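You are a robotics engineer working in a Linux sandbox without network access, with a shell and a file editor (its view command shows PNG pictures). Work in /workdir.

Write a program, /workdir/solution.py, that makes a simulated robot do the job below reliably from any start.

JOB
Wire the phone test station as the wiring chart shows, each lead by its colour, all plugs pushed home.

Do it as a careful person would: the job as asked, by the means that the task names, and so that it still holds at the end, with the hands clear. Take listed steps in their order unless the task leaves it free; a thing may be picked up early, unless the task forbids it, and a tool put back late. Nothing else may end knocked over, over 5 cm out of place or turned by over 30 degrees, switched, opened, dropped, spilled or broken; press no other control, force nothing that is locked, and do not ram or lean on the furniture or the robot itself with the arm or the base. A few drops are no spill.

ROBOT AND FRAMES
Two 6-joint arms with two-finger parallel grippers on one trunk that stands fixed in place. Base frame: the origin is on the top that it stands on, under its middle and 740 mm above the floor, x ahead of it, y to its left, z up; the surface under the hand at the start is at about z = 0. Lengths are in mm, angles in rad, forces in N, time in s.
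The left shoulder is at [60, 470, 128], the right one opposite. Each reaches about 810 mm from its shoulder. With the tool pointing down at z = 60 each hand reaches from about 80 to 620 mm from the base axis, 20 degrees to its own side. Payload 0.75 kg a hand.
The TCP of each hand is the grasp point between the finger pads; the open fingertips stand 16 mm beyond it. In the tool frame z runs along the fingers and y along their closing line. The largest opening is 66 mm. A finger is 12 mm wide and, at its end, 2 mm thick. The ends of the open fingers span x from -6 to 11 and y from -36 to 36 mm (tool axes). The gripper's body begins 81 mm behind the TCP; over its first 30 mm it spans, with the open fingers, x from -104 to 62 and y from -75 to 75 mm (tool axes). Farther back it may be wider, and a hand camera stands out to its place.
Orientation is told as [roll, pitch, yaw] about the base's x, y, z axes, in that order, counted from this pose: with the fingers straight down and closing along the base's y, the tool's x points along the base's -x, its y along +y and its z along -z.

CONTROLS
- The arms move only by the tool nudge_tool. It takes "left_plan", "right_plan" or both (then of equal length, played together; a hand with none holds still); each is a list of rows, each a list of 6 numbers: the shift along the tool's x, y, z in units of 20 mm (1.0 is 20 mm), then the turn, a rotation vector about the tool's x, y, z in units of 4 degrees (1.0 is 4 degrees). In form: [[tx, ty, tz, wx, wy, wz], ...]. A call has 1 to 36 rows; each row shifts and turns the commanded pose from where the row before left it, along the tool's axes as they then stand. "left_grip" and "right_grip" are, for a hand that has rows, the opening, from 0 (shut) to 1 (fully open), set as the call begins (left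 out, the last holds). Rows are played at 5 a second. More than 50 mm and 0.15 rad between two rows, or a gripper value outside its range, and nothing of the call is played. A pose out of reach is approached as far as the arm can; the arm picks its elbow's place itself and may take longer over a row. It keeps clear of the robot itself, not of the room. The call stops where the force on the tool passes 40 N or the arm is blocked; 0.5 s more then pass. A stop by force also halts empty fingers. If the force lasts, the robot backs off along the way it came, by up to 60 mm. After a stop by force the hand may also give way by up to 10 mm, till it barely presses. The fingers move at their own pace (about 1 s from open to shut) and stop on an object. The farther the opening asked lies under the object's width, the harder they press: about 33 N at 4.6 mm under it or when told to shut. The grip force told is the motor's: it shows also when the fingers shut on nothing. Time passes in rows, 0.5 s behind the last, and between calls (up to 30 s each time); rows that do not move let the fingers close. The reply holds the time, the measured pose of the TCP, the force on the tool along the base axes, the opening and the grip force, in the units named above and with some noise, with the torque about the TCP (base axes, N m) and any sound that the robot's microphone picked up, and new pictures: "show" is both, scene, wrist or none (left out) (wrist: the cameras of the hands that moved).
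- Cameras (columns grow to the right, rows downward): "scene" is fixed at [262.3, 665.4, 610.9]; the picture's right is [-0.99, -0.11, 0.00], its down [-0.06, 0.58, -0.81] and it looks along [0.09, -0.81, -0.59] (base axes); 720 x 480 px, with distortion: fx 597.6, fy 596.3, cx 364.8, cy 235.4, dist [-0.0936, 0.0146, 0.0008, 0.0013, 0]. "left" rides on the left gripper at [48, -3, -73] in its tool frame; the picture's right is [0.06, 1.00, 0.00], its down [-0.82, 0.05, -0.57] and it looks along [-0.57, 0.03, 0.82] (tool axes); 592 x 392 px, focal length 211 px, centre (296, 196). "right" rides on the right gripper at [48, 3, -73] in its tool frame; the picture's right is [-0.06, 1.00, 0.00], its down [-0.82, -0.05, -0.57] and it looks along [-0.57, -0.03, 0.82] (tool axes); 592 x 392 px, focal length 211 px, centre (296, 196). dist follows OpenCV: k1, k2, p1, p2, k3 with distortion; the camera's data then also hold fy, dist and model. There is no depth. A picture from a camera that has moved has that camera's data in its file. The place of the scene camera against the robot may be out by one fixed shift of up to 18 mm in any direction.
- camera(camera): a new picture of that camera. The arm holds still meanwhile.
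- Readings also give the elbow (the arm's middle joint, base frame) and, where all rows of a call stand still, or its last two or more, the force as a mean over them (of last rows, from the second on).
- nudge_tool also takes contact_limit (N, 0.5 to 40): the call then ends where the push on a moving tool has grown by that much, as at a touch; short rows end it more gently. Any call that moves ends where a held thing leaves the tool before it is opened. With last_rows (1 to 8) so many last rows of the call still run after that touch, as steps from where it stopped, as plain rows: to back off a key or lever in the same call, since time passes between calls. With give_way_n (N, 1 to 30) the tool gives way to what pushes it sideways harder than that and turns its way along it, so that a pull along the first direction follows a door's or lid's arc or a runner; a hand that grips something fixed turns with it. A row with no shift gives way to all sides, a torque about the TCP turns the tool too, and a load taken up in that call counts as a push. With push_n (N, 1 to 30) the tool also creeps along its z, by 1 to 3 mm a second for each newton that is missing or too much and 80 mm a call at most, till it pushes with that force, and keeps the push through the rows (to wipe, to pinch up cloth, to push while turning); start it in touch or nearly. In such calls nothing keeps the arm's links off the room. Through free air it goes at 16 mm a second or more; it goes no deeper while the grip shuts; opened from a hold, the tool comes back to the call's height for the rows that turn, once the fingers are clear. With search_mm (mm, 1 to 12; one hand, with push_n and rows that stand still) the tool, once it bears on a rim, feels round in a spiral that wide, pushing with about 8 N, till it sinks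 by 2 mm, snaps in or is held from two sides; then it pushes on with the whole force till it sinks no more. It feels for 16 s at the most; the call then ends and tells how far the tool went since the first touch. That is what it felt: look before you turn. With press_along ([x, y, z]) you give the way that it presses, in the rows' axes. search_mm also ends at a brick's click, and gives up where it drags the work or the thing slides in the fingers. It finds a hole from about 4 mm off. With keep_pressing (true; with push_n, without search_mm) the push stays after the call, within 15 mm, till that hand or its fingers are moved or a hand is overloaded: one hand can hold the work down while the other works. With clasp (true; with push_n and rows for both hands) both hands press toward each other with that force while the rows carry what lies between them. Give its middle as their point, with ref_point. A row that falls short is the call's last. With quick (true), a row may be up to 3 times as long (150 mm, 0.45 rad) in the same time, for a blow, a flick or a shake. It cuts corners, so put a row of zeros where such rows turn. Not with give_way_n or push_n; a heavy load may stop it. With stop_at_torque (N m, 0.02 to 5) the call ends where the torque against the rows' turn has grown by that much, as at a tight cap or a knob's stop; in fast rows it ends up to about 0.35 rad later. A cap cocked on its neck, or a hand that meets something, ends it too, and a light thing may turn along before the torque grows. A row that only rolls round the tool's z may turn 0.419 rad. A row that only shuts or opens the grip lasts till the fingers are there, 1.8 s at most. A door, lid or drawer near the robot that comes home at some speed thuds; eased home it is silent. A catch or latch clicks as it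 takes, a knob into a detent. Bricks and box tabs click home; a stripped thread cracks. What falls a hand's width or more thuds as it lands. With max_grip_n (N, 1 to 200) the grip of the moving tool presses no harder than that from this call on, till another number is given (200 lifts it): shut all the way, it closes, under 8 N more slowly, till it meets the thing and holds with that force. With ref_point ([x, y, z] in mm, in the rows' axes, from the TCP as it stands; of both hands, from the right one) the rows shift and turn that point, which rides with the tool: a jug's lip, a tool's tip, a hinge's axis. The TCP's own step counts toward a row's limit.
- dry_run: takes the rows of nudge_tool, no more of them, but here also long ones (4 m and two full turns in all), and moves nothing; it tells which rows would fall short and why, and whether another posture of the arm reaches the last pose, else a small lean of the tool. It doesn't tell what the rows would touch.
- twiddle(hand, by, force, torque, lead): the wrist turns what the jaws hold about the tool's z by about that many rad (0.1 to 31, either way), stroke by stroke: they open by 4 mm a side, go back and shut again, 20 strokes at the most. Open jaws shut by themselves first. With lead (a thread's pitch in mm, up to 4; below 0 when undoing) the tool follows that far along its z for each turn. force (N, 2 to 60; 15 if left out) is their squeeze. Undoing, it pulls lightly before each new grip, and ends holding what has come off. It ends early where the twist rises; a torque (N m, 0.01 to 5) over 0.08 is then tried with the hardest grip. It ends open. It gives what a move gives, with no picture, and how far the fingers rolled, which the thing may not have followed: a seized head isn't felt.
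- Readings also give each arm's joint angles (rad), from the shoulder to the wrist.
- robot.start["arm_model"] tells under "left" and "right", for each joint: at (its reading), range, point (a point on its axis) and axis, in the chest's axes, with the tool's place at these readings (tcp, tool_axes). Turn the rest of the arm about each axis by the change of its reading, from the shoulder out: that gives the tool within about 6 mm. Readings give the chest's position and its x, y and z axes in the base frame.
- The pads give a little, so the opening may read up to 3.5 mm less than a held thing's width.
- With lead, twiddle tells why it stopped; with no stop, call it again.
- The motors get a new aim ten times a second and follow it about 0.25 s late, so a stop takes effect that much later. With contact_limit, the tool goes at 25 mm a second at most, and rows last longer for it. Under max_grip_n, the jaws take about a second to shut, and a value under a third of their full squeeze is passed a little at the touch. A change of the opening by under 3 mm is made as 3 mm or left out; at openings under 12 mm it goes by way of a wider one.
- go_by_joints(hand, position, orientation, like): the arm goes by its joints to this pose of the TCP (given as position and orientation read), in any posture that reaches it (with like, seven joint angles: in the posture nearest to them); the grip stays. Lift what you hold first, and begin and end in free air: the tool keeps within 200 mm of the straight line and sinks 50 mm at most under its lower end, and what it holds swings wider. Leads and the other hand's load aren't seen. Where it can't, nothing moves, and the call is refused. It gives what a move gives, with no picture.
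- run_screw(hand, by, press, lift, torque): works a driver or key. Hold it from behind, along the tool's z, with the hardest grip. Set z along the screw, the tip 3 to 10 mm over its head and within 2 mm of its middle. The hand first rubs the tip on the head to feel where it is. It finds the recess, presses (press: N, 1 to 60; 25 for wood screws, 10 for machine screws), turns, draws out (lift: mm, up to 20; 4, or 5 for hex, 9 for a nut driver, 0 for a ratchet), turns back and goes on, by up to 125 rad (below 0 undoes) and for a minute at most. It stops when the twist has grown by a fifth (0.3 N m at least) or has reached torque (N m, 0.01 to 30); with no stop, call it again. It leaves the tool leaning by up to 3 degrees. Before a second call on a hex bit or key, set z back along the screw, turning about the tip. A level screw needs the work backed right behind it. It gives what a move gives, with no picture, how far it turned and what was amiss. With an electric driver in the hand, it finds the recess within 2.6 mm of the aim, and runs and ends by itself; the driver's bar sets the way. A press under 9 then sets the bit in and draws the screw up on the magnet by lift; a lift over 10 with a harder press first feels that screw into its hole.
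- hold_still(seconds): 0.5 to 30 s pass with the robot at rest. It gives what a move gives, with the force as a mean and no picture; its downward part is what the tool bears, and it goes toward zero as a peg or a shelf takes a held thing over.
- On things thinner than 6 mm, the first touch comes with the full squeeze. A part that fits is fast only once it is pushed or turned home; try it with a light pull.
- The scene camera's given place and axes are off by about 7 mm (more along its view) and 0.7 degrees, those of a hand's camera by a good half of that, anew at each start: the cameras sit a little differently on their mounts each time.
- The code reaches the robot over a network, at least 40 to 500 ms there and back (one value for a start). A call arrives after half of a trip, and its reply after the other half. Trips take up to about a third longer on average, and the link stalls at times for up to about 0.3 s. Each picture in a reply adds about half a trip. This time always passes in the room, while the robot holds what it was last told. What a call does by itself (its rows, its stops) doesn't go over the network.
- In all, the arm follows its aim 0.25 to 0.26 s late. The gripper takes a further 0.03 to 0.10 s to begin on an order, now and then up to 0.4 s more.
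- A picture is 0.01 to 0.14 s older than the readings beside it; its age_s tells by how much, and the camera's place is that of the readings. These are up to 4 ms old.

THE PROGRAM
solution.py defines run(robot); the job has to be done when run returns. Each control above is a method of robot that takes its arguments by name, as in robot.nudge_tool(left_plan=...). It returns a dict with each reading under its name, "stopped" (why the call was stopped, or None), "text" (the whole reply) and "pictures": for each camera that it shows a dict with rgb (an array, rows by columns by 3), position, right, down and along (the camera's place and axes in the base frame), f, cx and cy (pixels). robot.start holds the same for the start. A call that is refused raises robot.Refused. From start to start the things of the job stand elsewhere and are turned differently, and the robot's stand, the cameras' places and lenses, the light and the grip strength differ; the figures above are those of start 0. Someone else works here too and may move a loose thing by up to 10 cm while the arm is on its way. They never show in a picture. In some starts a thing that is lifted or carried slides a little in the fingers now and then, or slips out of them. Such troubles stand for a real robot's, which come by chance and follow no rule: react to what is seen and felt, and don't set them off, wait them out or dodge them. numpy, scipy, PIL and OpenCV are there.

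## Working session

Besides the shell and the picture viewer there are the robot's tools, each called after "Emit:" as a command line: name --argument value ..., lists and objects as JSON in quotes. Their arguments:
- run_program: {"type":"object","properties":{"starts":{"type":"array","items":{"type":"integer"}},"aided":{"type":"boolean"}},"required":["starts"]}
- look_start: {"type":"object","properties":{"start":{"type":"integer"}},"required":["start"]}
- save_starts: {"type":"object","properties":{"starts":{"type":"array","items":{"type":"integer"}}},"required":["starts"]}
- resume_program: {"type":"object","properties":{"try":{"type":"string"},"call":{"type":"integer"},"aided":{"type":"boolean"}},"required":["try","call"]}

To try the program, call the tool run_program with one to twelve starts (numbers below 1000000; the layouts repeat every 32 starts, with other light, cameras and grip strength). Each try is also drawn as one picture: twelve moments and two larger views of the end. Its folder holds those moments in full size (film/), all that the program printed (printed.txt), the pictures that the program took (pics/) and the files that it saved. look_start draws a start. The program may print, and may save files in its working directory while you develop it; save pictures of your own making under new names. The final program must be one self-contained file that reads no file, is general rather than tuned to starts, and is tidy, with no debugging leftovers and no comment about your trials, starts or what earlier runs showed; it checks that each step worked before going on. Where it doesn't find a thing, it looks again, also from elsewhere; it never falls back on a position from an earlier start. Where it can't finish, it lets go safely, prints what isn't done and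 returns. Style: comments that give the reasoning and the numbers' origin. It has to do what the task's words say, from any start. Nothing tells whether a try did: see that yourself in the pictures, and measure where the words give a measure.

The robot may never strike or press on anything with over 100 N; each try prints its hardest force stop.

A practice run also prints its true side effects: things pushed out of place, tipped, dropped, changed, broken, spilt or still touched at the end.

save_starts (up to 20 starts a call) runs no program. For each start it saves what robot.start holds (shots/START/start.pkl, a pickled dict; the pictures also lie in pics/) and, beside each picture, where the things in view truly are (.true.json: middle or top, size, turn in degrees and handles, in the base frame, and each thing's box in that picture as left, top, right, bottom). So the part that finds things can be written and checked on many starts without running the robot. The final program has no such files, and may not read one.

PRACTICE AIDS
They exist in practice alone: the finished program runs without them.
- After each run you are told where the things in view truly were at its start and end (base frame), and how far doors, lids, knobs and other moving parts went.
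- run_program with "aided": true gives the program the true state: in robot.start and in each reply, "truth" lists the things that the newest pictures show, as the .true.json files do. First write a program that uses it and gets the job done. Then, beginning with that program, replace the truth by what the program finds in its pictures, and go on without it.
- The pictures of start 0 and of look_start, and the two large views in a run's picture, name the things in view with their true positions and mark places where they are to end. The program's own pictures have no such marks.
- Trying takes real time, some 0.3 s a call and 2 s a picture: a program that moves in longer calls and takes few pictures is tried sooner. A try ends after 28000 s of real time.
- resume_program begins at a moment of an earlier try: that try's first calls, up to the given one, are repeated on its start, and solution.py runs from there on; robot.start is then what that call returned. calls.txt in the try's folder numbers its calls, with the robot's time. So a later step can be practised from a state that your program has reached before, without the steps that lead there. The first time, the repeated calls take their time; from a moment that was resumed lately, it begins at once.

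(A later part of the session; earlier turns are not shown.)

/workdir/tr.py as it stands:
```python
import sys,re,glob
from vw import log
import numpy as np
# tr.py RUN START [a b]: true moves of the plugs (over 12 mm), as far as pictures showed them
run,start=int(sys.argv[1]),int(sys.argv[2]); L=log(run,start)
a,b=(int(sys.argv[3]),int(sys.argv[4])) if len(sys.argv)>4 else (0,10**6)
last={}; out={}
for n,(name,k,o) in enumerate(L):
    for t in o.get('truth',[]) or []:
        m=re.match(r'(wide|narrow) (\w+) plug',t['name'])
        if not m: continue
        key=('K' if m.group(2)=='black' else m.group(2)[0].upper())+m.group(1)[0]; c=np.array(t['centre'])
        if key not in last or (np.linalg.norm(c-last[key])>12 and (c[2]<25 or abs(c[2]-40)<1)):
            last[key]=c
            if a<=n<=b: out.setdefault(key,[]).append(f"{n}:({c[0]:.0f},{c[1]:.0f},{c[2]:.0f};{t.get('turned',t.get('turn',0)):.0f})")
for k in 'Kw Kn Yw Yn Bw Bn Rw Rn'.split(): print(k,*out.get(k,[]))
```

```bash
cd /workdir && cat src/g_rig.py src/c_hand.py dev.py devx.py
```

```text
# ---------------------------------------------------------------- moving and looking

class Setback(Exception):
    """A step didn't work, and may be tried again."""


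def heading_of(tool):
    return np.arctan2(-tool[0, 1], tool[1, 1])


class Rig:
    """Both hands, moved by their true poses. Only one at a time is out over the bench."""

    def __init__(self, robot):
        self.robot = robot
        self.hands = [Hand(robot, side) for side in ("left", "right")]
        self.world = World(self.hands)
        self.busy = None

    def posture(self, hand, pose):
        """The joint readings for a true pose of the tool, or None where the arm can't well take it."""
        wrist, shoulder = apply(pose, (0, 0, -200)), hand.points[1]
        # Upper arm and forearm are 606 mm together, and folded tightly the arm meets its own base.
        # The trunk is a pole of 45 mm radius at the origin.
        reach = wrist[:2] - shoulder[:2]
        nearest = shoulder[:2] + reach * np.clip(-shoulder[:2] @ reach / (reach @ reach), 0, 1)
        if not 190 < np.linalg.norm(wrist - shoulder) < 585 or np.linalg.norm(nearest) < 110 or hand.room(pose) < 105:
            return None
        bearing = np.arctan2(reach[1], reach[0])
        roll = (heading_of(pose) - bearing + np.pi) % (2 * np.pi) - np.pi
        q = self.world.reading(hand, pose, np.array([-hand.sign * bearing, 0.2, 1.5, 0, 1.3, hand.sign * roll]))
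        if q is None or np.any(q < hand.limits[:, 0] + 0.08) or np.any(q > hand.limits[:, 1] - 0.08) or q[4] < 0.3:
            return None
        return None if any(np.abs(q - barred)[:3].max() < 0.08 for barred in hand.barred) else q

    def clear(self, pose, opening):
        """Whether the gripper keeps off the devices and the trunk, and its body off the bench."""
        points = apply(pose, gripper_points(opening))
        for name, place in self.world.devices().items():
            local = apply(invert(place), points)
            if np.all((local > DEVICES[name].low - 2) & (local < DEVICES[name].high + 2), 1).any():
                return False
        body = gripper_points(opening)[:, 2] < -45
        return np.linalg.norm(points[:, :2], axis=1).min() > 70 and points[body, 2].min() > 10

    def reaches(self, hand, opening, *poses):
        return all(self.posture(hand, pose) is not None and self.clear(pose, opening) for pose in poses)

    def passable(self, hand, poses):
        pose, q = self.world.tool(hand), hand.q
        low, high = hand.limits[:, 0] + 0.03, hand.limits[:, 1] - 0.03
        low[4] = 0.2        # near 0 the wrist's first and last joint line up
        low, high, room = np.minimum(low, q - 0.02), np.maximum(high, q + 0.02), min(95, hand.room(pose) - 2)
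        for goal in poses:
            step = gap(pose, goal)
            count = int(max(np.linalg.norm(step[:3]) / 40, np.linalg.norm(step[3:]) / 0.2)) + 1
            for k in range(1, count + 1):
                between = moved(pose, step * k / count)
                q = self.world.reading(hand, between, q)
                if q is None or np.any(q < low) or np.any(q > high) or hand.room(between) < room:
                    return False
            pose = goal
        return True

    def go(self, hand, *poses, **options):
        """Moves the tool straight through true poses."""
        if not self.passable(hand, poses):
            raise Setback("the arm can't get there")
        goals, q = [], hand.q
        for pose in poses:
            q = self.world.reading(hand, pose, q)
            goals.append(hand.forward(q)[0])
        hand.move(*goals, **options)
        if hand.halted:
            raise Setback(hand.halted)

    def settle(self, hand, pose, within, **options):
        """Goes to a pose, and again while friction leaves the tool too far to the side of it."""
        for _ in range(3):
            self.go(hand, pose, **options)
            if np.linalg.norm(gap(self.world.tool(hand), pose)[:2]) < within:
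                break

    def route(self, hand, goal, height=110.0):
        """Poses that lead up, over and down to a goal, turning the way round that the wrist allows; or None."""
        here = self.world.tool(hand)
        ends = [shifted(pose, Z * max(0, height - pose[2, 3])) for pose in (here, goal)]
        spin = (heading_of(goal) - heading_of(here) + np.pi) % (2 * np.pi) - np.pi
        middle = (ends[0][:3, 3] + ends[1][:3, 3]) / 2
        detours = [[]] + [[frame(tool_axes(heading_of(here) + total / 2, 0.15), middle + shift)]
                          for total in (spin, spin - np.sign(spin) * 2 * np.pi)
                          for shift in (0 * X, 50 * hand.sign * Y, 120 * hand.sign * Y, 80 * X)]
        for detour in detours:
            poses = [ends[0], *detour, ends[1], goal]
            if self.passable(hand, poses):
                return poses
        # Close to a joint's end no straight line will do, and the joints are turned evenly instead.
        for end in (ends[1], frame(tool_axes(0, 0.3), (260, 200 * hand.sign, 220))):
            q = self.posture(hand, end)
            poses = [] if q is None else [self.world.tool(hand, between) for between in np.linspace(hand.q, q, 16)[1:]]
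            if poses and all(self.clear(pose, hand.opening) and pose[2, 3] > min(here[2, 3] - 5, 80) for pose in poses) \
                    and self.passable(hand, poses + [ends[1], goal]):
                return poses + [ends[1], goal]
        return None

    def travel(self, hand, goal, height=110.0, **options):
        self.call(hand)
        poses = self.route(hand, goal, height)
        if poses is None:
            raise Setback("the arm can't get there")
        self.go(hand, *poses, **options)

    def call(self, hand):
        """Makes room for a hand: the other one goes to its own side."""
        other = self.busy
        if other not in (None, hand):
            self.travel(other, frame(tool_axes(0, 0.1), (290, 420 * other.sign, 220)), pace=45)
        self.busy = hand

    def view(self, hand):
        if hand.side not in (hand.reply.get("pictures") or {}):
            hand.play([hand.aim], show="wrist")
        return hand.view()

    def look(self, hand):
        """Brings the map up to date with the hand's picture, and gives what it shows."""
        view = self.view(hand)
        self.world.observe(hand, view)
        return Sight(view, self.world.camera(hand), self.world.devices())

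    def look_down(self, spot, hands):
        """Looks at a spot from as nearly above it as one of these hands can. Where that isn't
        possible, it looks from behind: most cables run that way, so their height misleads least."""
        for asides in ((0, 35), (70, 110, 160)):
            for hand in hands:
                for aside in asides:
                    for lean, ahead in ((-0.3, -15), (-0.55, 30), (-0.1, -45), (0.1, -75), (0.3, -110), (-0.7, 70)):
                        axes, eye = tool_axes(0, lean), np.array([spot[0] + ahead, spot[1] + aside * hand.sign, 180])
                        pose = frame(axes, eye - axes @ hand.mount[:3, 3])
                        if eye[0] < self.world.state[0] - 15 and hand.room(pose) > 122 and self.reaches(hand, 66, pose) \
                                and self.route(hand, pose):
                            self.travel(hand, pose, pace=45, grip=66, show="wrist")
                            return self.look(hand)
        return None

    def survey(self):
        """Each hand finds its camera's mount over the bare bench, and then the station."""
        for hand in self.hands[::-1]:
            for x, y in ((190, 170), (170, 100), (220, 260)):
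                self.travel(hand, frame(tool_axes(0, -0.35), (x, y * hand.sign, 175)), pace=45, grip=66, show="wrist")
                if hand.find_mount() > 0.6:
                    break
            for x, y, z, lean in ((260, 130, 290, 0.55), (300, 80, 300, 0.45), (220, 160, 300, 0.6)):
                self.travel(hand, frame(tool_axes(0, lean), (x, y * hand.sign, z)), pace=45, show="wrist")
                if self.world.survey(hand, hand.view()):
                    break
            else:
                raise Setback("the station isn't to be seen")
        return True


# ---------------------------------------------------------------- hands

# A finger's outline in the tool's frame, y counted outward from half the opening. These corners
# were triangulated from hand camera pictures at several openings, with the tip set 16 mm out.
FINGER_ROOT, TIP_FAR, TIP_NEAR, FINGER_BACK = np.array(
    [[-17.7, 4.9, -40.0], [1.2, 0.0, 14.0], [11.0, 0.6, 16.0], [17.8, 17.7, -20.0]])


def gripper_points(opening):
    """Points on the fingers, the camera and the gripper's body, in the tool's frame."""
    finger = np.vstack([np.linspace((11, 2, 16), (18, 18, -20), 4), np.linspace((1, 2, 14), (-18, 8, -40), 5), (30, 35, -50)])
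    points = np.vstack([finger + Y * opening / 2, (72, 25, -62), (35, 25, -55),
                        lattice([-104], (0, 25, 50, 75), (-81, -111)), lattice((-62, -20, 20, 62), [75], [-81])])
    return np.vstack([points, points * [1, -1, 1]])


class Hand(Arm):
    """An arm with its camera."""

    def __init__(self, robot, side):
        super().__init__(robot, side)
        self.sign = 1 if side == "left" else -1
        picture = robot.start["pictures"][side]
        axes = np.transpose([picture["right"], picture["down"], picture["along"]])
        self.mount = invert(self.pose) @ frame(Rotation.from_matrix(axes).as_matrix(), picture["position"])

    def room(self, pose):
        """How far the gripper is from its own shoulder. The robot stops it at 55 to 118 mm, by posture."""
        return np.linalg.norm(apply(pose, gripper_points(66)) - self.points[1], axis=1).min()

    def finger(self, s):
        corners = np.array([FINGER_ROOT, TIP_FAR, TIP_NEAR, FINGER_BACK])
        return (corners + [0, self.opening / 2, 0]) * [1, s, 1]

    def view(self, margin=2):
        """The newest picture, with the part that the gripper covers marked."""
        picture = self.reply["pictures"][self.side]
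        height, width = picture["rgb"].shape[:2]
        covered = np.zeros((height, width), np.uint8)
        for s in (-1, 1):
            seen = apply(invert(self.mount), self.finger(s))
            root, far, near, back = [picture["cx"], picture["cy"]] + picture["f"] * seen[:, :2] / seen[:, 2:] - 0.5
            up = (root - far) / np.linalg.norm(root - far)
            out = (back - near) / np.linalg.norm(back - near)
            # Some 35 pixels beyond the tip the finger's carriage takes over from its back.
            knee = near + out * 110
            outline = [far + up * 600, far, near, knee, knee + [s * 600, 0], knee + [s * 600, 600]]
            cv2.fillPoly(covered, [np.int32(np.round(np.array(outline) * 16))], 1, shift=4)
        covered[[0, -1]], covered[:, [0, -1]] = 1, 1
        covered = cv2.dilate(covered, np.ones((2 * margin + 1,) * 2, np.uint8))
        return View(picture, (1 - covered).astype(np.float32))

    def finger_points(self):
        """Points on the fingers' outline, the outline's run there, and a way that is outward."""
        points, runs, outs = [], [], []
        for s in (-1, 1):
            root, far, near, back = self.finger(s)
            for a, b, count, out in ((far, root, 14, (-s, 0)), (near, far, 4, (-s, 0)),
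                                     (near, (near + back) / 2, 10, (0, -1))):
                points += list(np.linspace(a, b, count + 2)[1:-1])
                runs += [(b - a) / np.linalg.norm(b - a)] * count
                outs += [out] * count
        return np.array(points), np.array(runs), np.array(outs)

    def find_mount(self):
        """Fits the camera's place to the fingers' outline: it is told up to 8 mm wrong."""
        picture = self.reply["pictures"][self.side]
        view = View(picture, np.pad(np.ones(np.subtract(picture["rgb"].shape[:2], 2), np.float32), 1))
        points, runs, outs = self.finger_points()
        seen = apply(invert(self.mount), points)
        run = view.project(seen + 0.1 * runs @ self.mount[:3, :3]) - view.project(seen)
        normals = run[:, ::-1] * [1, -1] / np.linalg.norm(run, axis=1)[:, None]
        normals *= np.sign(np.sum(normals * outs, 1))[:, None]
        steps = np.arange(-12, 12.1, 1.0)
        shifts = np.stack(np.meshgrid(steps, steps, steps), -1).reshape(-1, 1, 3)
        pixels = view.project(seen + shifts)
        grey = np.minimum(view.rgb.mean(2), 0.7)
        contrast = view.sample(pixels + 2 * normals, grey) - view.sample(pixels - 2 * normals, grey)
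        shift = shifts[contrast.sum(1).argmax(), 0]
        for reach in (4, 3, 2, 2):
            targets, found = view.find_edges(view.project(seen + shift), normals,
                                             np.tile(DARK, (len(seen), 1)), reach, 0.08)
            off, slope = view.misfit(seen + shift, targets, normals)
            weights = found * robust(off, reach / 2)
            shift = shift - np.linalg.solve(slope.T * weights @ slope + 0.01 * np.eye(3), slope.T * weights @ off)
        share = np.mean(found & (np.abs(off) < 0.8))
        if share > 0.6:
            self.mount = shifted(self.mount, -self.mount[:3, :3] @ shift)
        return share


# ---- development only
import pickle as _pk, time as _tm, traceback as _tb
np.set_printoptions(suppress=True, precision=1, linewidth=220)
_nf = None
def note(*w):
    global _nf
    if _nf is None: _nf = open('notes.txt', 'w')
    print(*w, file=_nf, flush=True)
class _Rec:
    def __init__(s, r):
        s._r = r; s.start = r.start; s.Refused = r.Refused; s._f = open('log.pk', 'wb'); s.n = 0
        s._put('start', {}, r.start)
    def _put(s, n, k, o):
        o = dict(o)
        o['pictures'] = {c: {**p, 'rgb': cv2.imencode('.png', p['rgb'])[1]} for c, p in (o.get('pictures') or {}).items()}
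        _pk.dump((n, k, o), s._f); s._f.flush()
    def __getattr__(s, n):
        def f(**k):
            o = getattr(s._r, n)(**k); s.n += 1; s._put(n, k, o); return o
        return f
_run = run
def run(robot):
    try: _run(_Rec(robot))
    except _Enough: print("cut short")
class _Enough(Exception): pass
_Job_init = Job.__init__
def _init(self, robot):
    _Job_init(self, robot); robot.__dict__['job'] = self
Job.__init__ = _init
def _state(job):
    simple = lambda o: {k: copy.deepcopy(v) for k, v in o.__dict__.items() if k not in ('robot', 'reply')}
    plug = lambda p: p and (p.colour, p.kind.name, p.pose)
    return dict(world=simple(job.world), hands=[simple(h) for h in job.hands], busy=job.busy and job.busy.side, held=plug(job.held),
                seen=[plug(p) for p in job.seen.values()], home={s.name: c for s, c in job.home.items()},
                places={n: s.place for n, s in SOCKETS.items()})
def _restore(robot, d, reply):
    job = Job.__new__(Job); job.robot = robot; job.hands = []
    for h in d['hands']:
        H = Hand.__new__(Hand); H.__dict__.update(h); H.robot = robot; H.reply = reply; H.__dict__.setdefault("halted", None); H.__dict__.setdefault("barred", []); job.hands.append(H)
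    job.world = World(job.hands); job.world.__dict__.update(d['world'])
    plug = lambda p: p and Plug(p[0], WIDE if p[1] == 'wide' else NARROW, p[2])
    job.busy = {h.side: h for h in job.hands}.get(d['busy']); job.held = plug(d['held']); job.mirages = []; job.chance = np.random.default_rng(0)
    job.seen = {(p.colour, p.kind): p for p in map(plug, d['seen'])}; job.home = {SOCKETS[n]: c for n, c in d['home'].items()}
    for n, p in d['places'].items(): SOCKETS[n].place = p
    return job
def _getattr(s, n):
    def f(**k):
        # the state as it stands after the last reply was worked in; only the aim is already that of this call
        if 'job' in s.__dict__:
            st = _state(s.job)
            for h, H in zip(st['hands'], s.job.hands):
                h['next_aim'] = h['aim']
                h['aim'] = getattr(H, '_aim0', h['aim']) if H.side + '_plan' in k else h['aim']
            with open('states.pk', 'ab') as g: _pk.dump((s.n, st), g)
        if s.n > 620: raise _Enough()
        o = getattr(s._r, n)(**k); s.n += 1; s._put(n, k, o); return o
    return f
_Rec.__getattr__ = _getattr
_rows = Arm.rows
def _rows2(self, poses):
    self._aim0 = self.aim
    return _rows(self, poses)
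Arm.rows = _rows2


# ---- experiment helpers
def deg(g): return np.r_[g[:3], np.degrees(g[3:])]
def resume(robot, run, n):
    with open(f'/workdir/runs/{run}/states.pk', 'rb') as f:
        while True:
            k, s = _pk.load(f)
            if k == n: break
    robot = _Rec(robot); job = _restore(robot, s, robot.start); robot.__dict__['job'] = job
    return job
_resume = resume
def resume(robot, run, n):
    job = _resume(robot, run, n)
    for H in job.hands:
        if not hasattr(H, 'sag'): H.sag = H.lag.mean(0); H.adrift = False
    return job
```

```bash
cd /workdir && python3 sm.py 031 86 | fold -w 230
```

```text
== 86 | S yellow/blue| PASS yellow black 368| 22 Y>READER c0 P shift| 39 Y>battery c0 P shift| PASS blue red -233| 46 B>IN c0 P shift| 68 B>POWER c0 P shift| 87 R>OUT c0 +| 111 R>green c0 shift| 127 R>green c0 +| 154 B>POWER c0 +|
 179 B>IN c0 +| 206 K>pink c0 +| 236 K>PHONE c0 +| 263 Y>READER c0 +| 286 Y>battery c0 shift| 302 Y>battery c0 w6.8| 316 Y>battery c2 w6.8| 333 Y>battery c0 w6.8| 348 Y>battery c97 w6.8| 363 Y>battery c6 w6.8| 378 Y>battery c10 w6
.8 !458 left hand out of reach, approached as
```

```bash
cd /workdir && awk '/^263 /,0' runs/031_start86/notes.txt | grep -v "push\|nose\|wiggle" | cut -c1-170 | sed -n 1,150p; python3 tr.py 031 86 260 470
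```

```text
263 yellow computer READER [166. 201.] 91 merit 0.89 crossed 0 ('left', 0.5) 
   pull 6
   hover 264 0.89 [ 1.2 -4.1 -0.2  1.   0.2  0.4] (12, 12)
   hover 267 0.95 [ 0.3  1.2 -1.4  0.4  0.7  0.2] (8, 9)
   down [-0.2 -0.6  0.6] [-1.2 -0.9  9.3]
   shut 271 16.0 [ 0.2 -0.6  0.7] [ 0.3 -0.9  4.5]
   free 272 272 0.0
   held 273 1.0 [-0.1  0.3 -0.4  0.1  5.7 -0.3]
   socket 274 0.88 (33, 45) [-0.7 -0.2]
   socket 275 0.67 (48, 58) [-0.1 -0.1]
   peck (0, 0)
      load 277 [0.8 0.3 0. ] [-4.8  1.4 -3.6] None
   press 283 snap [ 7.4 -0.   0.2] [-1.   0.7  1.9]
   look 286 left [243. 146.] (108, 141)
      saw yellow narrow [243. 157.] -46 0.86
286 yellow battery reader LINK [243. 157.] -46 merit 0.86 crossed 0 None 
   shift grip left 0.1 [-10.   0.] 1.0 29
   spot [180. 274.] 0
   pull 6
   hover 288 0.89 [-0.2 -0.1 -0.   0.3 -0.2 -0.3] (222, 264)
   hover 291 0.98 [-0.2  0.3  0.4  0.2 -0.   0.2] (81, 94)
   down [-0.1 -1.   0.8] [ 0.2 -0.2  0.4]
   down [-0.2 -1.   0.5] [-0.7  1.2  6.7]
   shut 295 11.4 [-3.4 -4.   0.7] [-1.7 -1.5  7. ]
   free 296 179 0.0
   look 302 left [180. 274.] (91, 110)
      saw yellow narrow [191. 276.] 25 0.79
302 yellow battery reader LINK [191. 276.] 25 merit 0.79 crossed 0 ('left', 0.5) 
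   pull 6
   hover 303 0.94 [  0.2  -0.3   2.4 -60.7 -29.1  -0.2] (113, 135)
   hover 306 0.98 [-0.1 -0.  -0.2 -0.1 -0.2  0.2] (37, 41)
   down [0.6 0.5 1.5] [-1.7  1.4  6. ]
   shut 309 6.8 [ 1.4 -0.3  1.3] [-0.5 -0.9  5. ]
   free 310 82 0.0
   tip 3
   look 316 left [120. 259.] (60, 75)
      saw yellow narrow [127. 274.] 68 0.77
316 yellow battery reader LINK [127. 274.] 68 merit 0.77 crossed 2 ('left', 0.5) 
   pull 6
   hover 317 0.85 [ 1.3 -0.3  0.1 -2.8 -6.2  0.1] (12, 15)
   hover 320 0.84 [ 2.7  1.4  0.4 -1.  -3.6 -0.5] (4, 5)
   down [ 0.3  0.8 -0.4] [-0.3 -0.2  1.3]
   down [ 0.3  0.8 -0.8] [-0.1  0.   3.5]
   shut 324 6.8 [-1.   1.5 -0.9] [-1.6  0.2  6.9]
   free 325 85 0.0
   tip 3
   look 331 left [180. 274.] (88, 108)
   look 332 left [127. 274.] (84, 106)
   look 333 left [126. 289.] (83, 96)
      saw yellow narrow [169. 280.] 37 0.78
333 yellow battery reader LINK [169. 280.] 37 merit 0.78 crossed 0 ('left', 0.5) 
   pull 6
   hover 334 0.95 [ 0.4  0.2 -0.1  0.7  0.1  1.2] (86, 97)
   hover 337 0.95 [ 1.2  0.8 -1.2  0.9  0.5  0.4] (26, 28)
   down [-0.5  0.1  2.5] [-4.3  1.8 16.7]
   shut 341 6.8 [ 0.1 -0.5  2.5] [-0.8  0.2  6.6]
   free 342 80 0.0
   tip 1
   look 348 left [213. 266.] (94, 123)
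      saw yellow narrow [232. 255.] 5 0.75
348 yellow battery reader LINK [232. 255.] 5 merit 0.75 crossed 97 ('left', 0.6) 
   pull 23
   hover 349 0.86 [ 0.5 -0.1 -0.1  0.9 -0.1 -0.5] (104, 136)
   hover 352 0.92 [ 3.9 -3.5 -0.8 -2.9  0.1  1.9] (21, 23)
   down [ 0.4 -0.9  1.7] [-3.5  2.4  8.6]
   shut 356 6.8 [-0.1 -3.1  1.6] [-0.5 -0.9  4.5]
   free 357 80 0.0
   tip 1
   look 363 left [210. 289.] (89, 113)
      saw yellow narrow [206. 279.] 26 0.6
363 yellow battery reader LINK [206. 279.] 26 merit 0.6 crossed 6 ('left', 0.5) 
   pull 6
   hover 364 0.88 [ 6.8  2.6 -0.  -3.  -1.2  0.1] (115, 138)
   hover 367 0.87 [ 0.  -0.1 -0.1  0.6  0.4  0.4] (36, 41)
   down [ 0.4 -1.1  0.9] [-0.8  0.3  4.1]
   shut 370 6.8 [ 0.7 -2.7  0.8] [ 0.8 -1.3  3.9]
   free 371 83 0.0
   tip 1
   look 377 left [196. 315.] (106, 118)
   look 378 left [206. 279.] (99, 128)
      saw yellow narrow [202. 288.] 37 0.67
378 yellow battery reader LINK [202. 288.] 37 merit 0.67 crossed 10 ('left', 0.5) 
   pull 6
   hover 379 0.82 [ 0.6 -0.5  0.  -3.  -1.9  0.3] (86, 102)
   hover 382 0.86 [ 0.  -0.2  0.3 -1.9 -1.3 -0.1] (34, 36)
   down [0.4 0.1 1.4] [-2.  -0.2  6.3]
   shut 385 6.8 [ 0.7 -0.4  1.5] [ 0.2 -1.4  4.6]
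   free 386 81 0.0
   tip 2
   look 392 left [151. 225.] (64, 85)
   look 393 left [202. 288.] (97, 123)
   look 394 left [209. 308.] (121, 141)
   look 395 left [209. 183.] (78, 98)
      saw yellow narrow [150. 249.] 59 0.85
   look 396 left [150. 249.] (78, 95)
   look 397 left [209. 433.] (28, 28)
   look 398 left [ 89. 308.] (20, 21)
   look 399 left [ 89. 183.] (42, 54)
      saw yellow narrow [152. 249.] 59 0.74
   look 400 left [152. 249.] (80, 95)
   look 401 left [209.  58.] (91, 109)
      saw yellow narrow [151. 249.] 60 0.86
   look 402 left [151. 249.] (77, 95)
   look 403 left [89. 58.] (2, 2)
   look 405 right [209. -67.] (115, 131)
   look 406 right [ 89. -67.] (16, 19)
   look 407 right [ 209. -192.] (100, 114)
   look 408 right [  89. -192.] (44, 55)
   look 409 right [ 209. -317.] (28, 28)
   look 410 right [  89. -317.] (0, 0)
inspect 412 computer READER 0.97 1.3 -2 0.9997675 (96, 122)
inspect 413 computer PHONE 0.76 0.8 0 0.8981186 (94, 140)
inspect 414 green phone 0.95 1.3 2 1.0 (130, 189)
inspect 415 pink phone 0.83 0.6 -1 0.9643605 (134, 175)
inspect 417 meter OUT 0.96 0.8 -1 0.9999892 (100, 129)
inspect 418 meter IN 0.86 0.7 1 1.0 (105, 114)
inspect 419 charger POWER 0.86 1.0 0 0.99749434 (79, 92)
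   look 421 left [181. 340.] (103, 107)
      saw yellow narrow [151. 247.] 59 0.72
   look 422 left [151. 247.] (78, 94)
   look 423 left [137. 313.] (32, 38)
   look 424 left [257. 313.] (113, 127)
   look 425 left [137. 438.] (12, 12)
      saw yellow narrow [150. 245.] 60 0.65
   look 426 left [150. 245.] (75, 89)
   look 427 left [257. 438.] (21, 26)
      saw yellow narrow [281. 206.] 92 0.33
   look 428 left [137. 188.] (61, 81)
   look 429 left [257. 188.] (76, 107)
   look 430 left [137.  63.] (82, 93)
      saw yellow narrow [151. 249.] 60 0.8
   look 431 left [151. 249.] (78, 94)
   look 432 left [257.  63.] (99, 136)
      saw yellow wide [282. 303.] -93 0.48
   look 434 right [137. -62.] (102, 117)
   look 435 right [257. -62.] (97, 113)
   look 436 right [ 137. -187.] (69, 81)
   look 437 right [ 257. -187.] (94, 102)
   look 438 right [ 137. -312.] (15, 15)
   look 439 right [ 257. -312.] (21, 22)
inspect 441 computer READER 0.97 1.4 -1 0.99987847 (88, 116)
inspect 442 computer PHONE 0.78 0.9 0 0.8689854 (97, 142)
inspect 443 green phone 0.92 1.1 2 1.0 (131, 190)
inspect 444 pink phone 0.84 0.4 -1 0.9455576 (142, 180)
inspect 446 meter OUT 0.97 0.8 -1 0.9999481 (97, 127)
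inspect 447 meter IN 0.86 0.8 0 1.0 (112, 122)
inspect 448 charger POWER 0.84 1.0 0 0.997525 (83, 91)
   look 450 left [181. 340.] (102, 107)
      saw yellow narrow [149. 244.] 59 0.81
   look 451 left [149. 244.] (74, 87)
Kw
Kn
Yw 275:(256,249,40;0) 276:(270,248,40;0)
Yn 273:(236,148,4;0) 297:(182,272,21;0) 299:(181,272,5;0) 311:(121,258,21;0) 314:(103,272,9;0) 315:(123,268,9;0) 328:(172,275,17;0) 343:(210,261,22;0) 345:(212,261,8;0) 347:(229,253,10;0) 358:(211,287,21;0) 360:(212,287,9;0) 370:(213,275,6;0) 372:(196,313,22;0) 374:(196,312,8;0) 376:(201,284,7;0) 387:(151,223,19;0) 390:(137,229,8;0) 391:(152,243,6;0)
Bw
Bn
Rw
Rn
```

```bash
cd /workdir && cat show.py; cat tr.py; ls runs/031_start86 runs/031_start86/film
```

```text
import sys
from off import *
def sheet(run,start,idx,box=None,z=1.0,cols=4,path='view/a.png',gamma=0.7):
    L=log(run,start); ims=[]
    for i in idx:
        if i>=len(L) or not L[i][2].get('pictures'): continue
        im=up(pic(L,i)['rgb'])
        if box: im=im[box[1]:box[3],box[0]:box[2]]
        im=np.uint8((im/255.)**gamma*255)
        ims.append(lab(cv2.resize(im,None,fx=z,fy=z,interpolation=cv2.INTER_CUBIC if z>1 else cv2.INTER_AREA),i))
    montage(ims,cols,path)
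if __name__=='__main__':
    a=sys.argv; idx=[]
    for w in a[3].split(','):
        idx+=list(range(int(w.split('-')[0]),int(w.split('-')[1])+1)) if '-' in w else [int(w)]
    if len(a)>4 and a[4]=='c': sheet(int(a[1]),int(a[2]),idx,(216,130,376,290),2.0,4)
    elif len(a)>4 and a[4]=='f': sheet(int(a[1]),int(a[2]),idx,None,1.0,2)
    else: sheet(int(a[1]),int(a[2]),idx,None,0.7,3)
import sys,re,glob
from vw import log
import numpy as np
# tr.py RUN START [a b]: true moves of the plugs (over 12 mm), as far as pictures showed them
run,start=int(sys.argv[1]),int(sys.argv[2]); L=log(run,start)
a,b=(int(sys.argv[3]),int(sys.argv[4])) if len(sys.argv)>4 else (0,10**6)
last={}; out={}
for n,(name,k,o) in enumerate(L):
    for t in o.get('truth',[]) or []:
        m=re.match(r'(wide|narrow) (\w+) plug',t['name'])
        if not m: continue
        key=('K' if m.group(2)=='black' else m.group(2)[0].upper())+m.group(1)[0]; c=np.array(t['centre'])
        if key not in last or (np.linalg.norm(c-last[key])>12 and (c[2]<25 or abs(c[2]-40)<1)):
            last[key]=c
            if a<=n<=b: out.setdefault(key,[]).append(f"{n}:({c[0]:.0f},{c[1]:.0f},{c[2]:.0f};{t.get('turned',t.get('turn',0)):.0f})")
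for k in 'Kw Kn Yw Yn Bw Bn Rw Rn'.split(): print(k,*out.get(k,[]))
runs/031_start86:
calls.txt
film
film.png
log.pk
notes.txt
pics
printed.txt
solution.py
states.pk

runs/031_start86/film:
00_0s.png
01_38s.png
02_78s.png
03_141s.png
04_201s.png
05_280s.png
06_390s.png
07_536s.png
08_698s.png
09_860s.png
10_1006s.png
11_1172s.png
```

```bash
cd /workdir && python3 show.py 31 86 286,288,296,302,303,306,310,316,333,348,363,378,395,396,400
```

```text
(no output)
```

View /workdir/view/a.png

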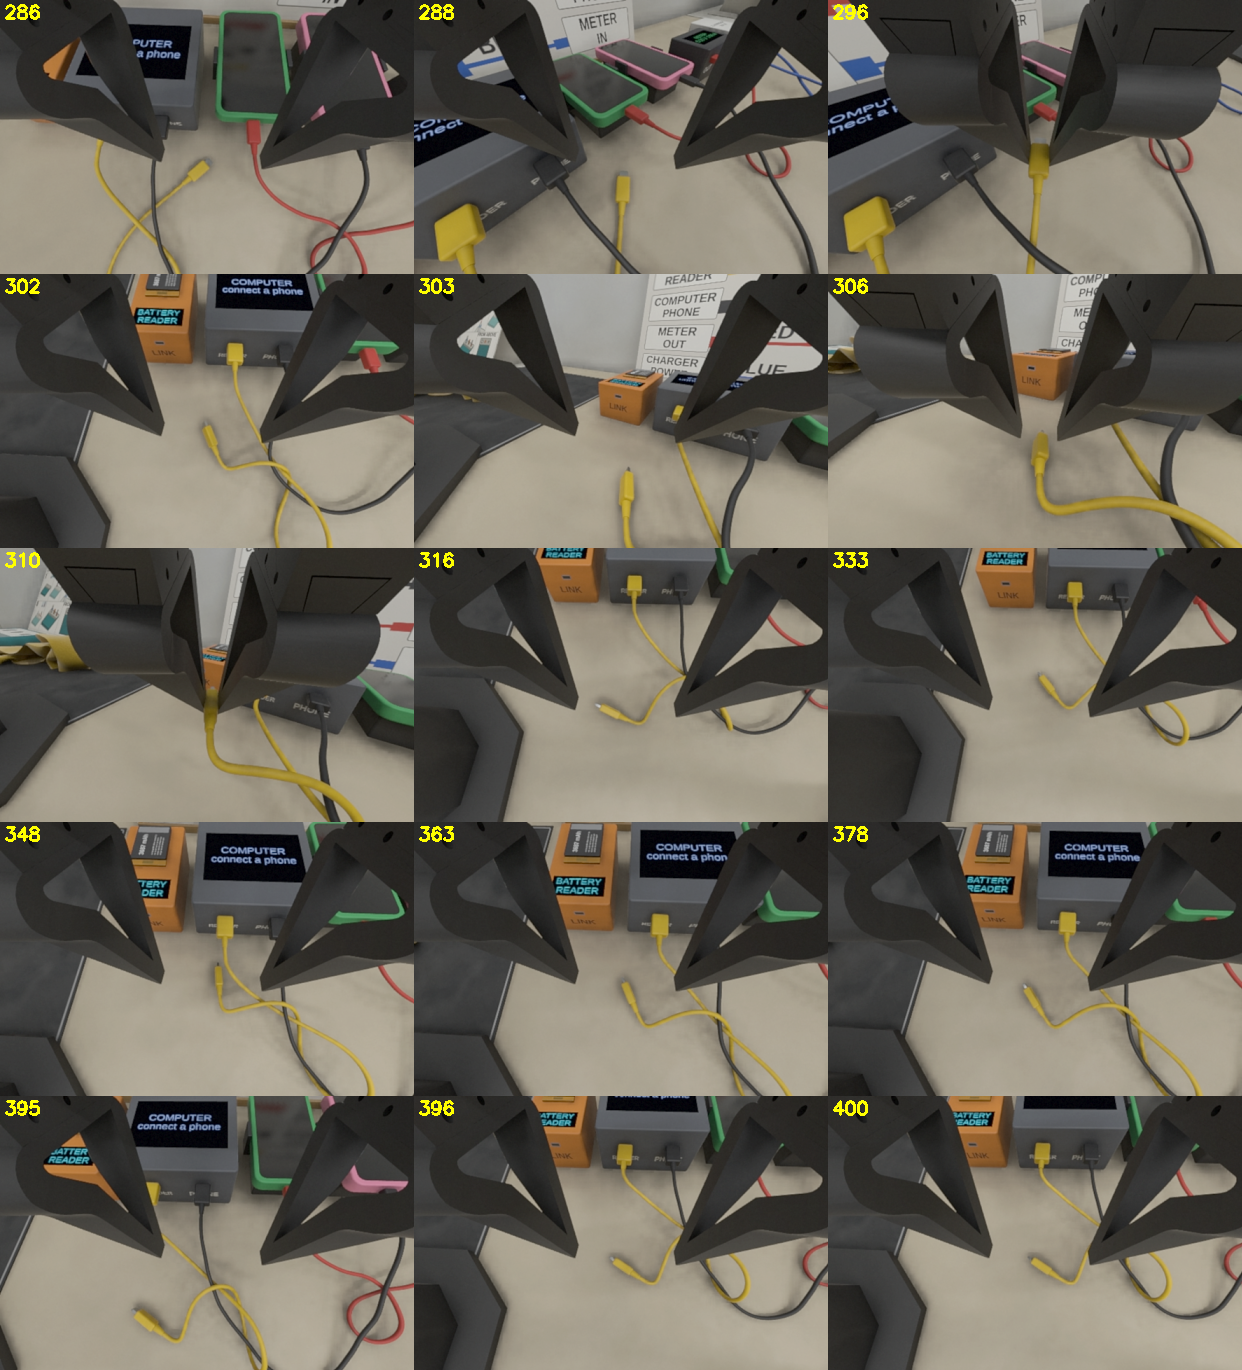

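```bash
cd /workdir && for r in 028 029 030 031; do echo "#### $r"; python3 sm.py $r | python3 -c "
import sys,re
for l in sys.stdin:
    parts=l.split('|'); s=parts[0]
    w=[p.strip()[:40] for p in parts if re.search(r' w\d',p)]
    print(s,'shifts',sum('shift' in p for p in parts),' ; '.join(w))
"; done | fold -w 230
```

```text
#### 028
== 23  shifts 3 
== 24  shifts 6 98 R>OUT c139 w16.9 ; 112 R>OUT c120 w17.2
== 26  shifts 4 
== 27  shifts 5 246 B>IN c74 shift-CABLE w2.9 !253 right ; 257 B>IN c131 shift-CABLE w2.3
== 28  shifts 3 
== 29  shifts 3 233 R>green c56 shift-CABLE w1.9
== 31  shifts 3 
== 43  shifts 4 68 B>POWER c136 P shift-CABLE w1.7
== 44  shifts 4 158 K>pink c0 w12.8 ; 173 K>pink c0 w6.8 ; 218 K>PHONE c58 P shift w17.6 ; 291 K>PHONE c0 w17.6 ; 305 K>PHONE c0 w16.6 !313 stopped in row ; 318 K>PHONE c0 w17.8 ; 334 K>PHONE c0 w17.5
== 54  shifts 3 
== 57  shifts 3 233 R>green c0 shift-CABLE w1.6
== 62  shifts 6 
#### 029
== 32  shifts 4 
== 33  shifts 3 
== 34  shifts 3 
== 35  shifts 3 
== 36  shifts 10 251 K>PHONE c0 shift-CABLE w2.2 ; 270 K>PHONE c0 shift w8.0 ; 285 K>PHONE c0 w8.0 ; 302 K>PHONE c0 w8.0 ; 417 K>PHONE c0 shift w8.0 ; 433 K>PHONE c0 w8.0 ; 453 K>PHONE c0 shift w8.0 ; 467 K>PHONE c0 shift w8.0 ; 4
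90 K>PHONE c0 shift w8.0 ; 514 K>PHONE c0 w8.0 !568 left hand out o
== 37  shifts 5 
== 38  shifts 3 
== 39  shifts 2 
== 40  shifts 3 
== 55  shifts 11 189 B>IN c0 shift-CABLE w0.2 !196 the fi ; 199 B>IN c0 shift-CABLE w0.1 !208 the fi ; 211 B>IN c0 shift-CABLE w0.4 !219 the fi ; 222 B>IN c0 shift-CABLE w0.7 !229 the fi ; 232 B>IN c0 shift-CABLE w1.2 ; 266 B>IN c
0 shift-CABLE w3.4
== 56  shifts 7 250 K>PHONE c68 shift-CABLE w0.0 !258 th ; 261 K>PHONE c65 shift-CABLE w7.3 !269 th ; 310 R>green c123 shift-CABLE w3.4 ; 406 K>PHONE c0 shift-CABLE w2.2 ; 438 K>PHONE c0 w7.8 ; 454 K>PHONE c0 w7.8
== 86  shifts 21 548 Y>battery c6 w6.8 ; 562 Y>battery c0 w12.9 ; 575 Y>battery c0 w12.9 ; 589 Y>battery c0 w12.9
#### 030
== 36  shifts 3 
== 41  shifts 3 
== 42  shifts 3 38 Y>battery c0 w6.8
== 45  shifts 4 194 R>OUT c1 shift-CABLE w2.7
== 46  shifts 2 
== 47  shifts 3 
== 48  shifts 7 256 R>green c3 shift-CABLE w2.5 ; 271 R>green c144 w2.2 !280 the fingers a ; 283 R>green c130 shift-CABLE w3.2 ; 298 R>green c0 w13.5 !306 the fingers ar ; 309 R>green c0 shift w13.5 !319 the fing ; 322 R>green c0 
shift-CABLE w1.8 ; 339 R>green c0 w7.0 ; 352 R>green c0 w7.0 ; 372 B>IN c0 shift-CABLE w2.5 ; 389 B>IN c0 w7.0 ; 402 B>IN c62 w7.0 ; 416 B>IN c4 w7.0 ; 430 B>IN c0 w7.0 ; 445 B>IN c79 w7.0 ; 458 B>IN c19 w7.0 ; 473 B>IN c8 w7.0 ; 
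498 R>green c12 w7.0 ; 515 R>green c1 w7.0 ; 529 R>green c10 w7.0 ; 545 R>green c0 w13.2
== 50  shifts 5 
== 51  shifts 2 
== 52  shifts 4 
== 53  shifts 3 
== 86  shifts 6 
#### 031
== 43  shifts 3 
== 44  shifts 4 157 K>pink c0 w12.4 ; 175 K>pink c0 w6.8 ; 190 K>pink c0 w6.8 ; 323 K>PHONE c0 w16.9
== 47  shifts 7 276 Y>READER c0 shift-CABLE w1.7 ; 285 Y>READER c0 shift-CABLE w2.0
== 48  shifts 3 
== 49  shifts 2 
== 55  shifts 5 
== 56  shifts 7 
== 57  shifts 3 
== 59  shifts 3 
== 61  shifts 4 229 R>green c80 shift-CABLE w1.7 ; 239 R>green c44 shift-CABLE w1.7
== 76  shifts 3 145 K>pink c3 w13.0 ; 160 K>pink c0 w7.0
== 86  shifts 6 302 Y>battery c0 w6.8 ; 316 Y>battery c2 w6.8 ; 333 Y>battery c0 w6.8 ; 348 Y>battery c97 w6.8 ; 363 Y>battery c6 w6.8 ; 378 Y>battery c10 w6.8 !458 left hand ou
```

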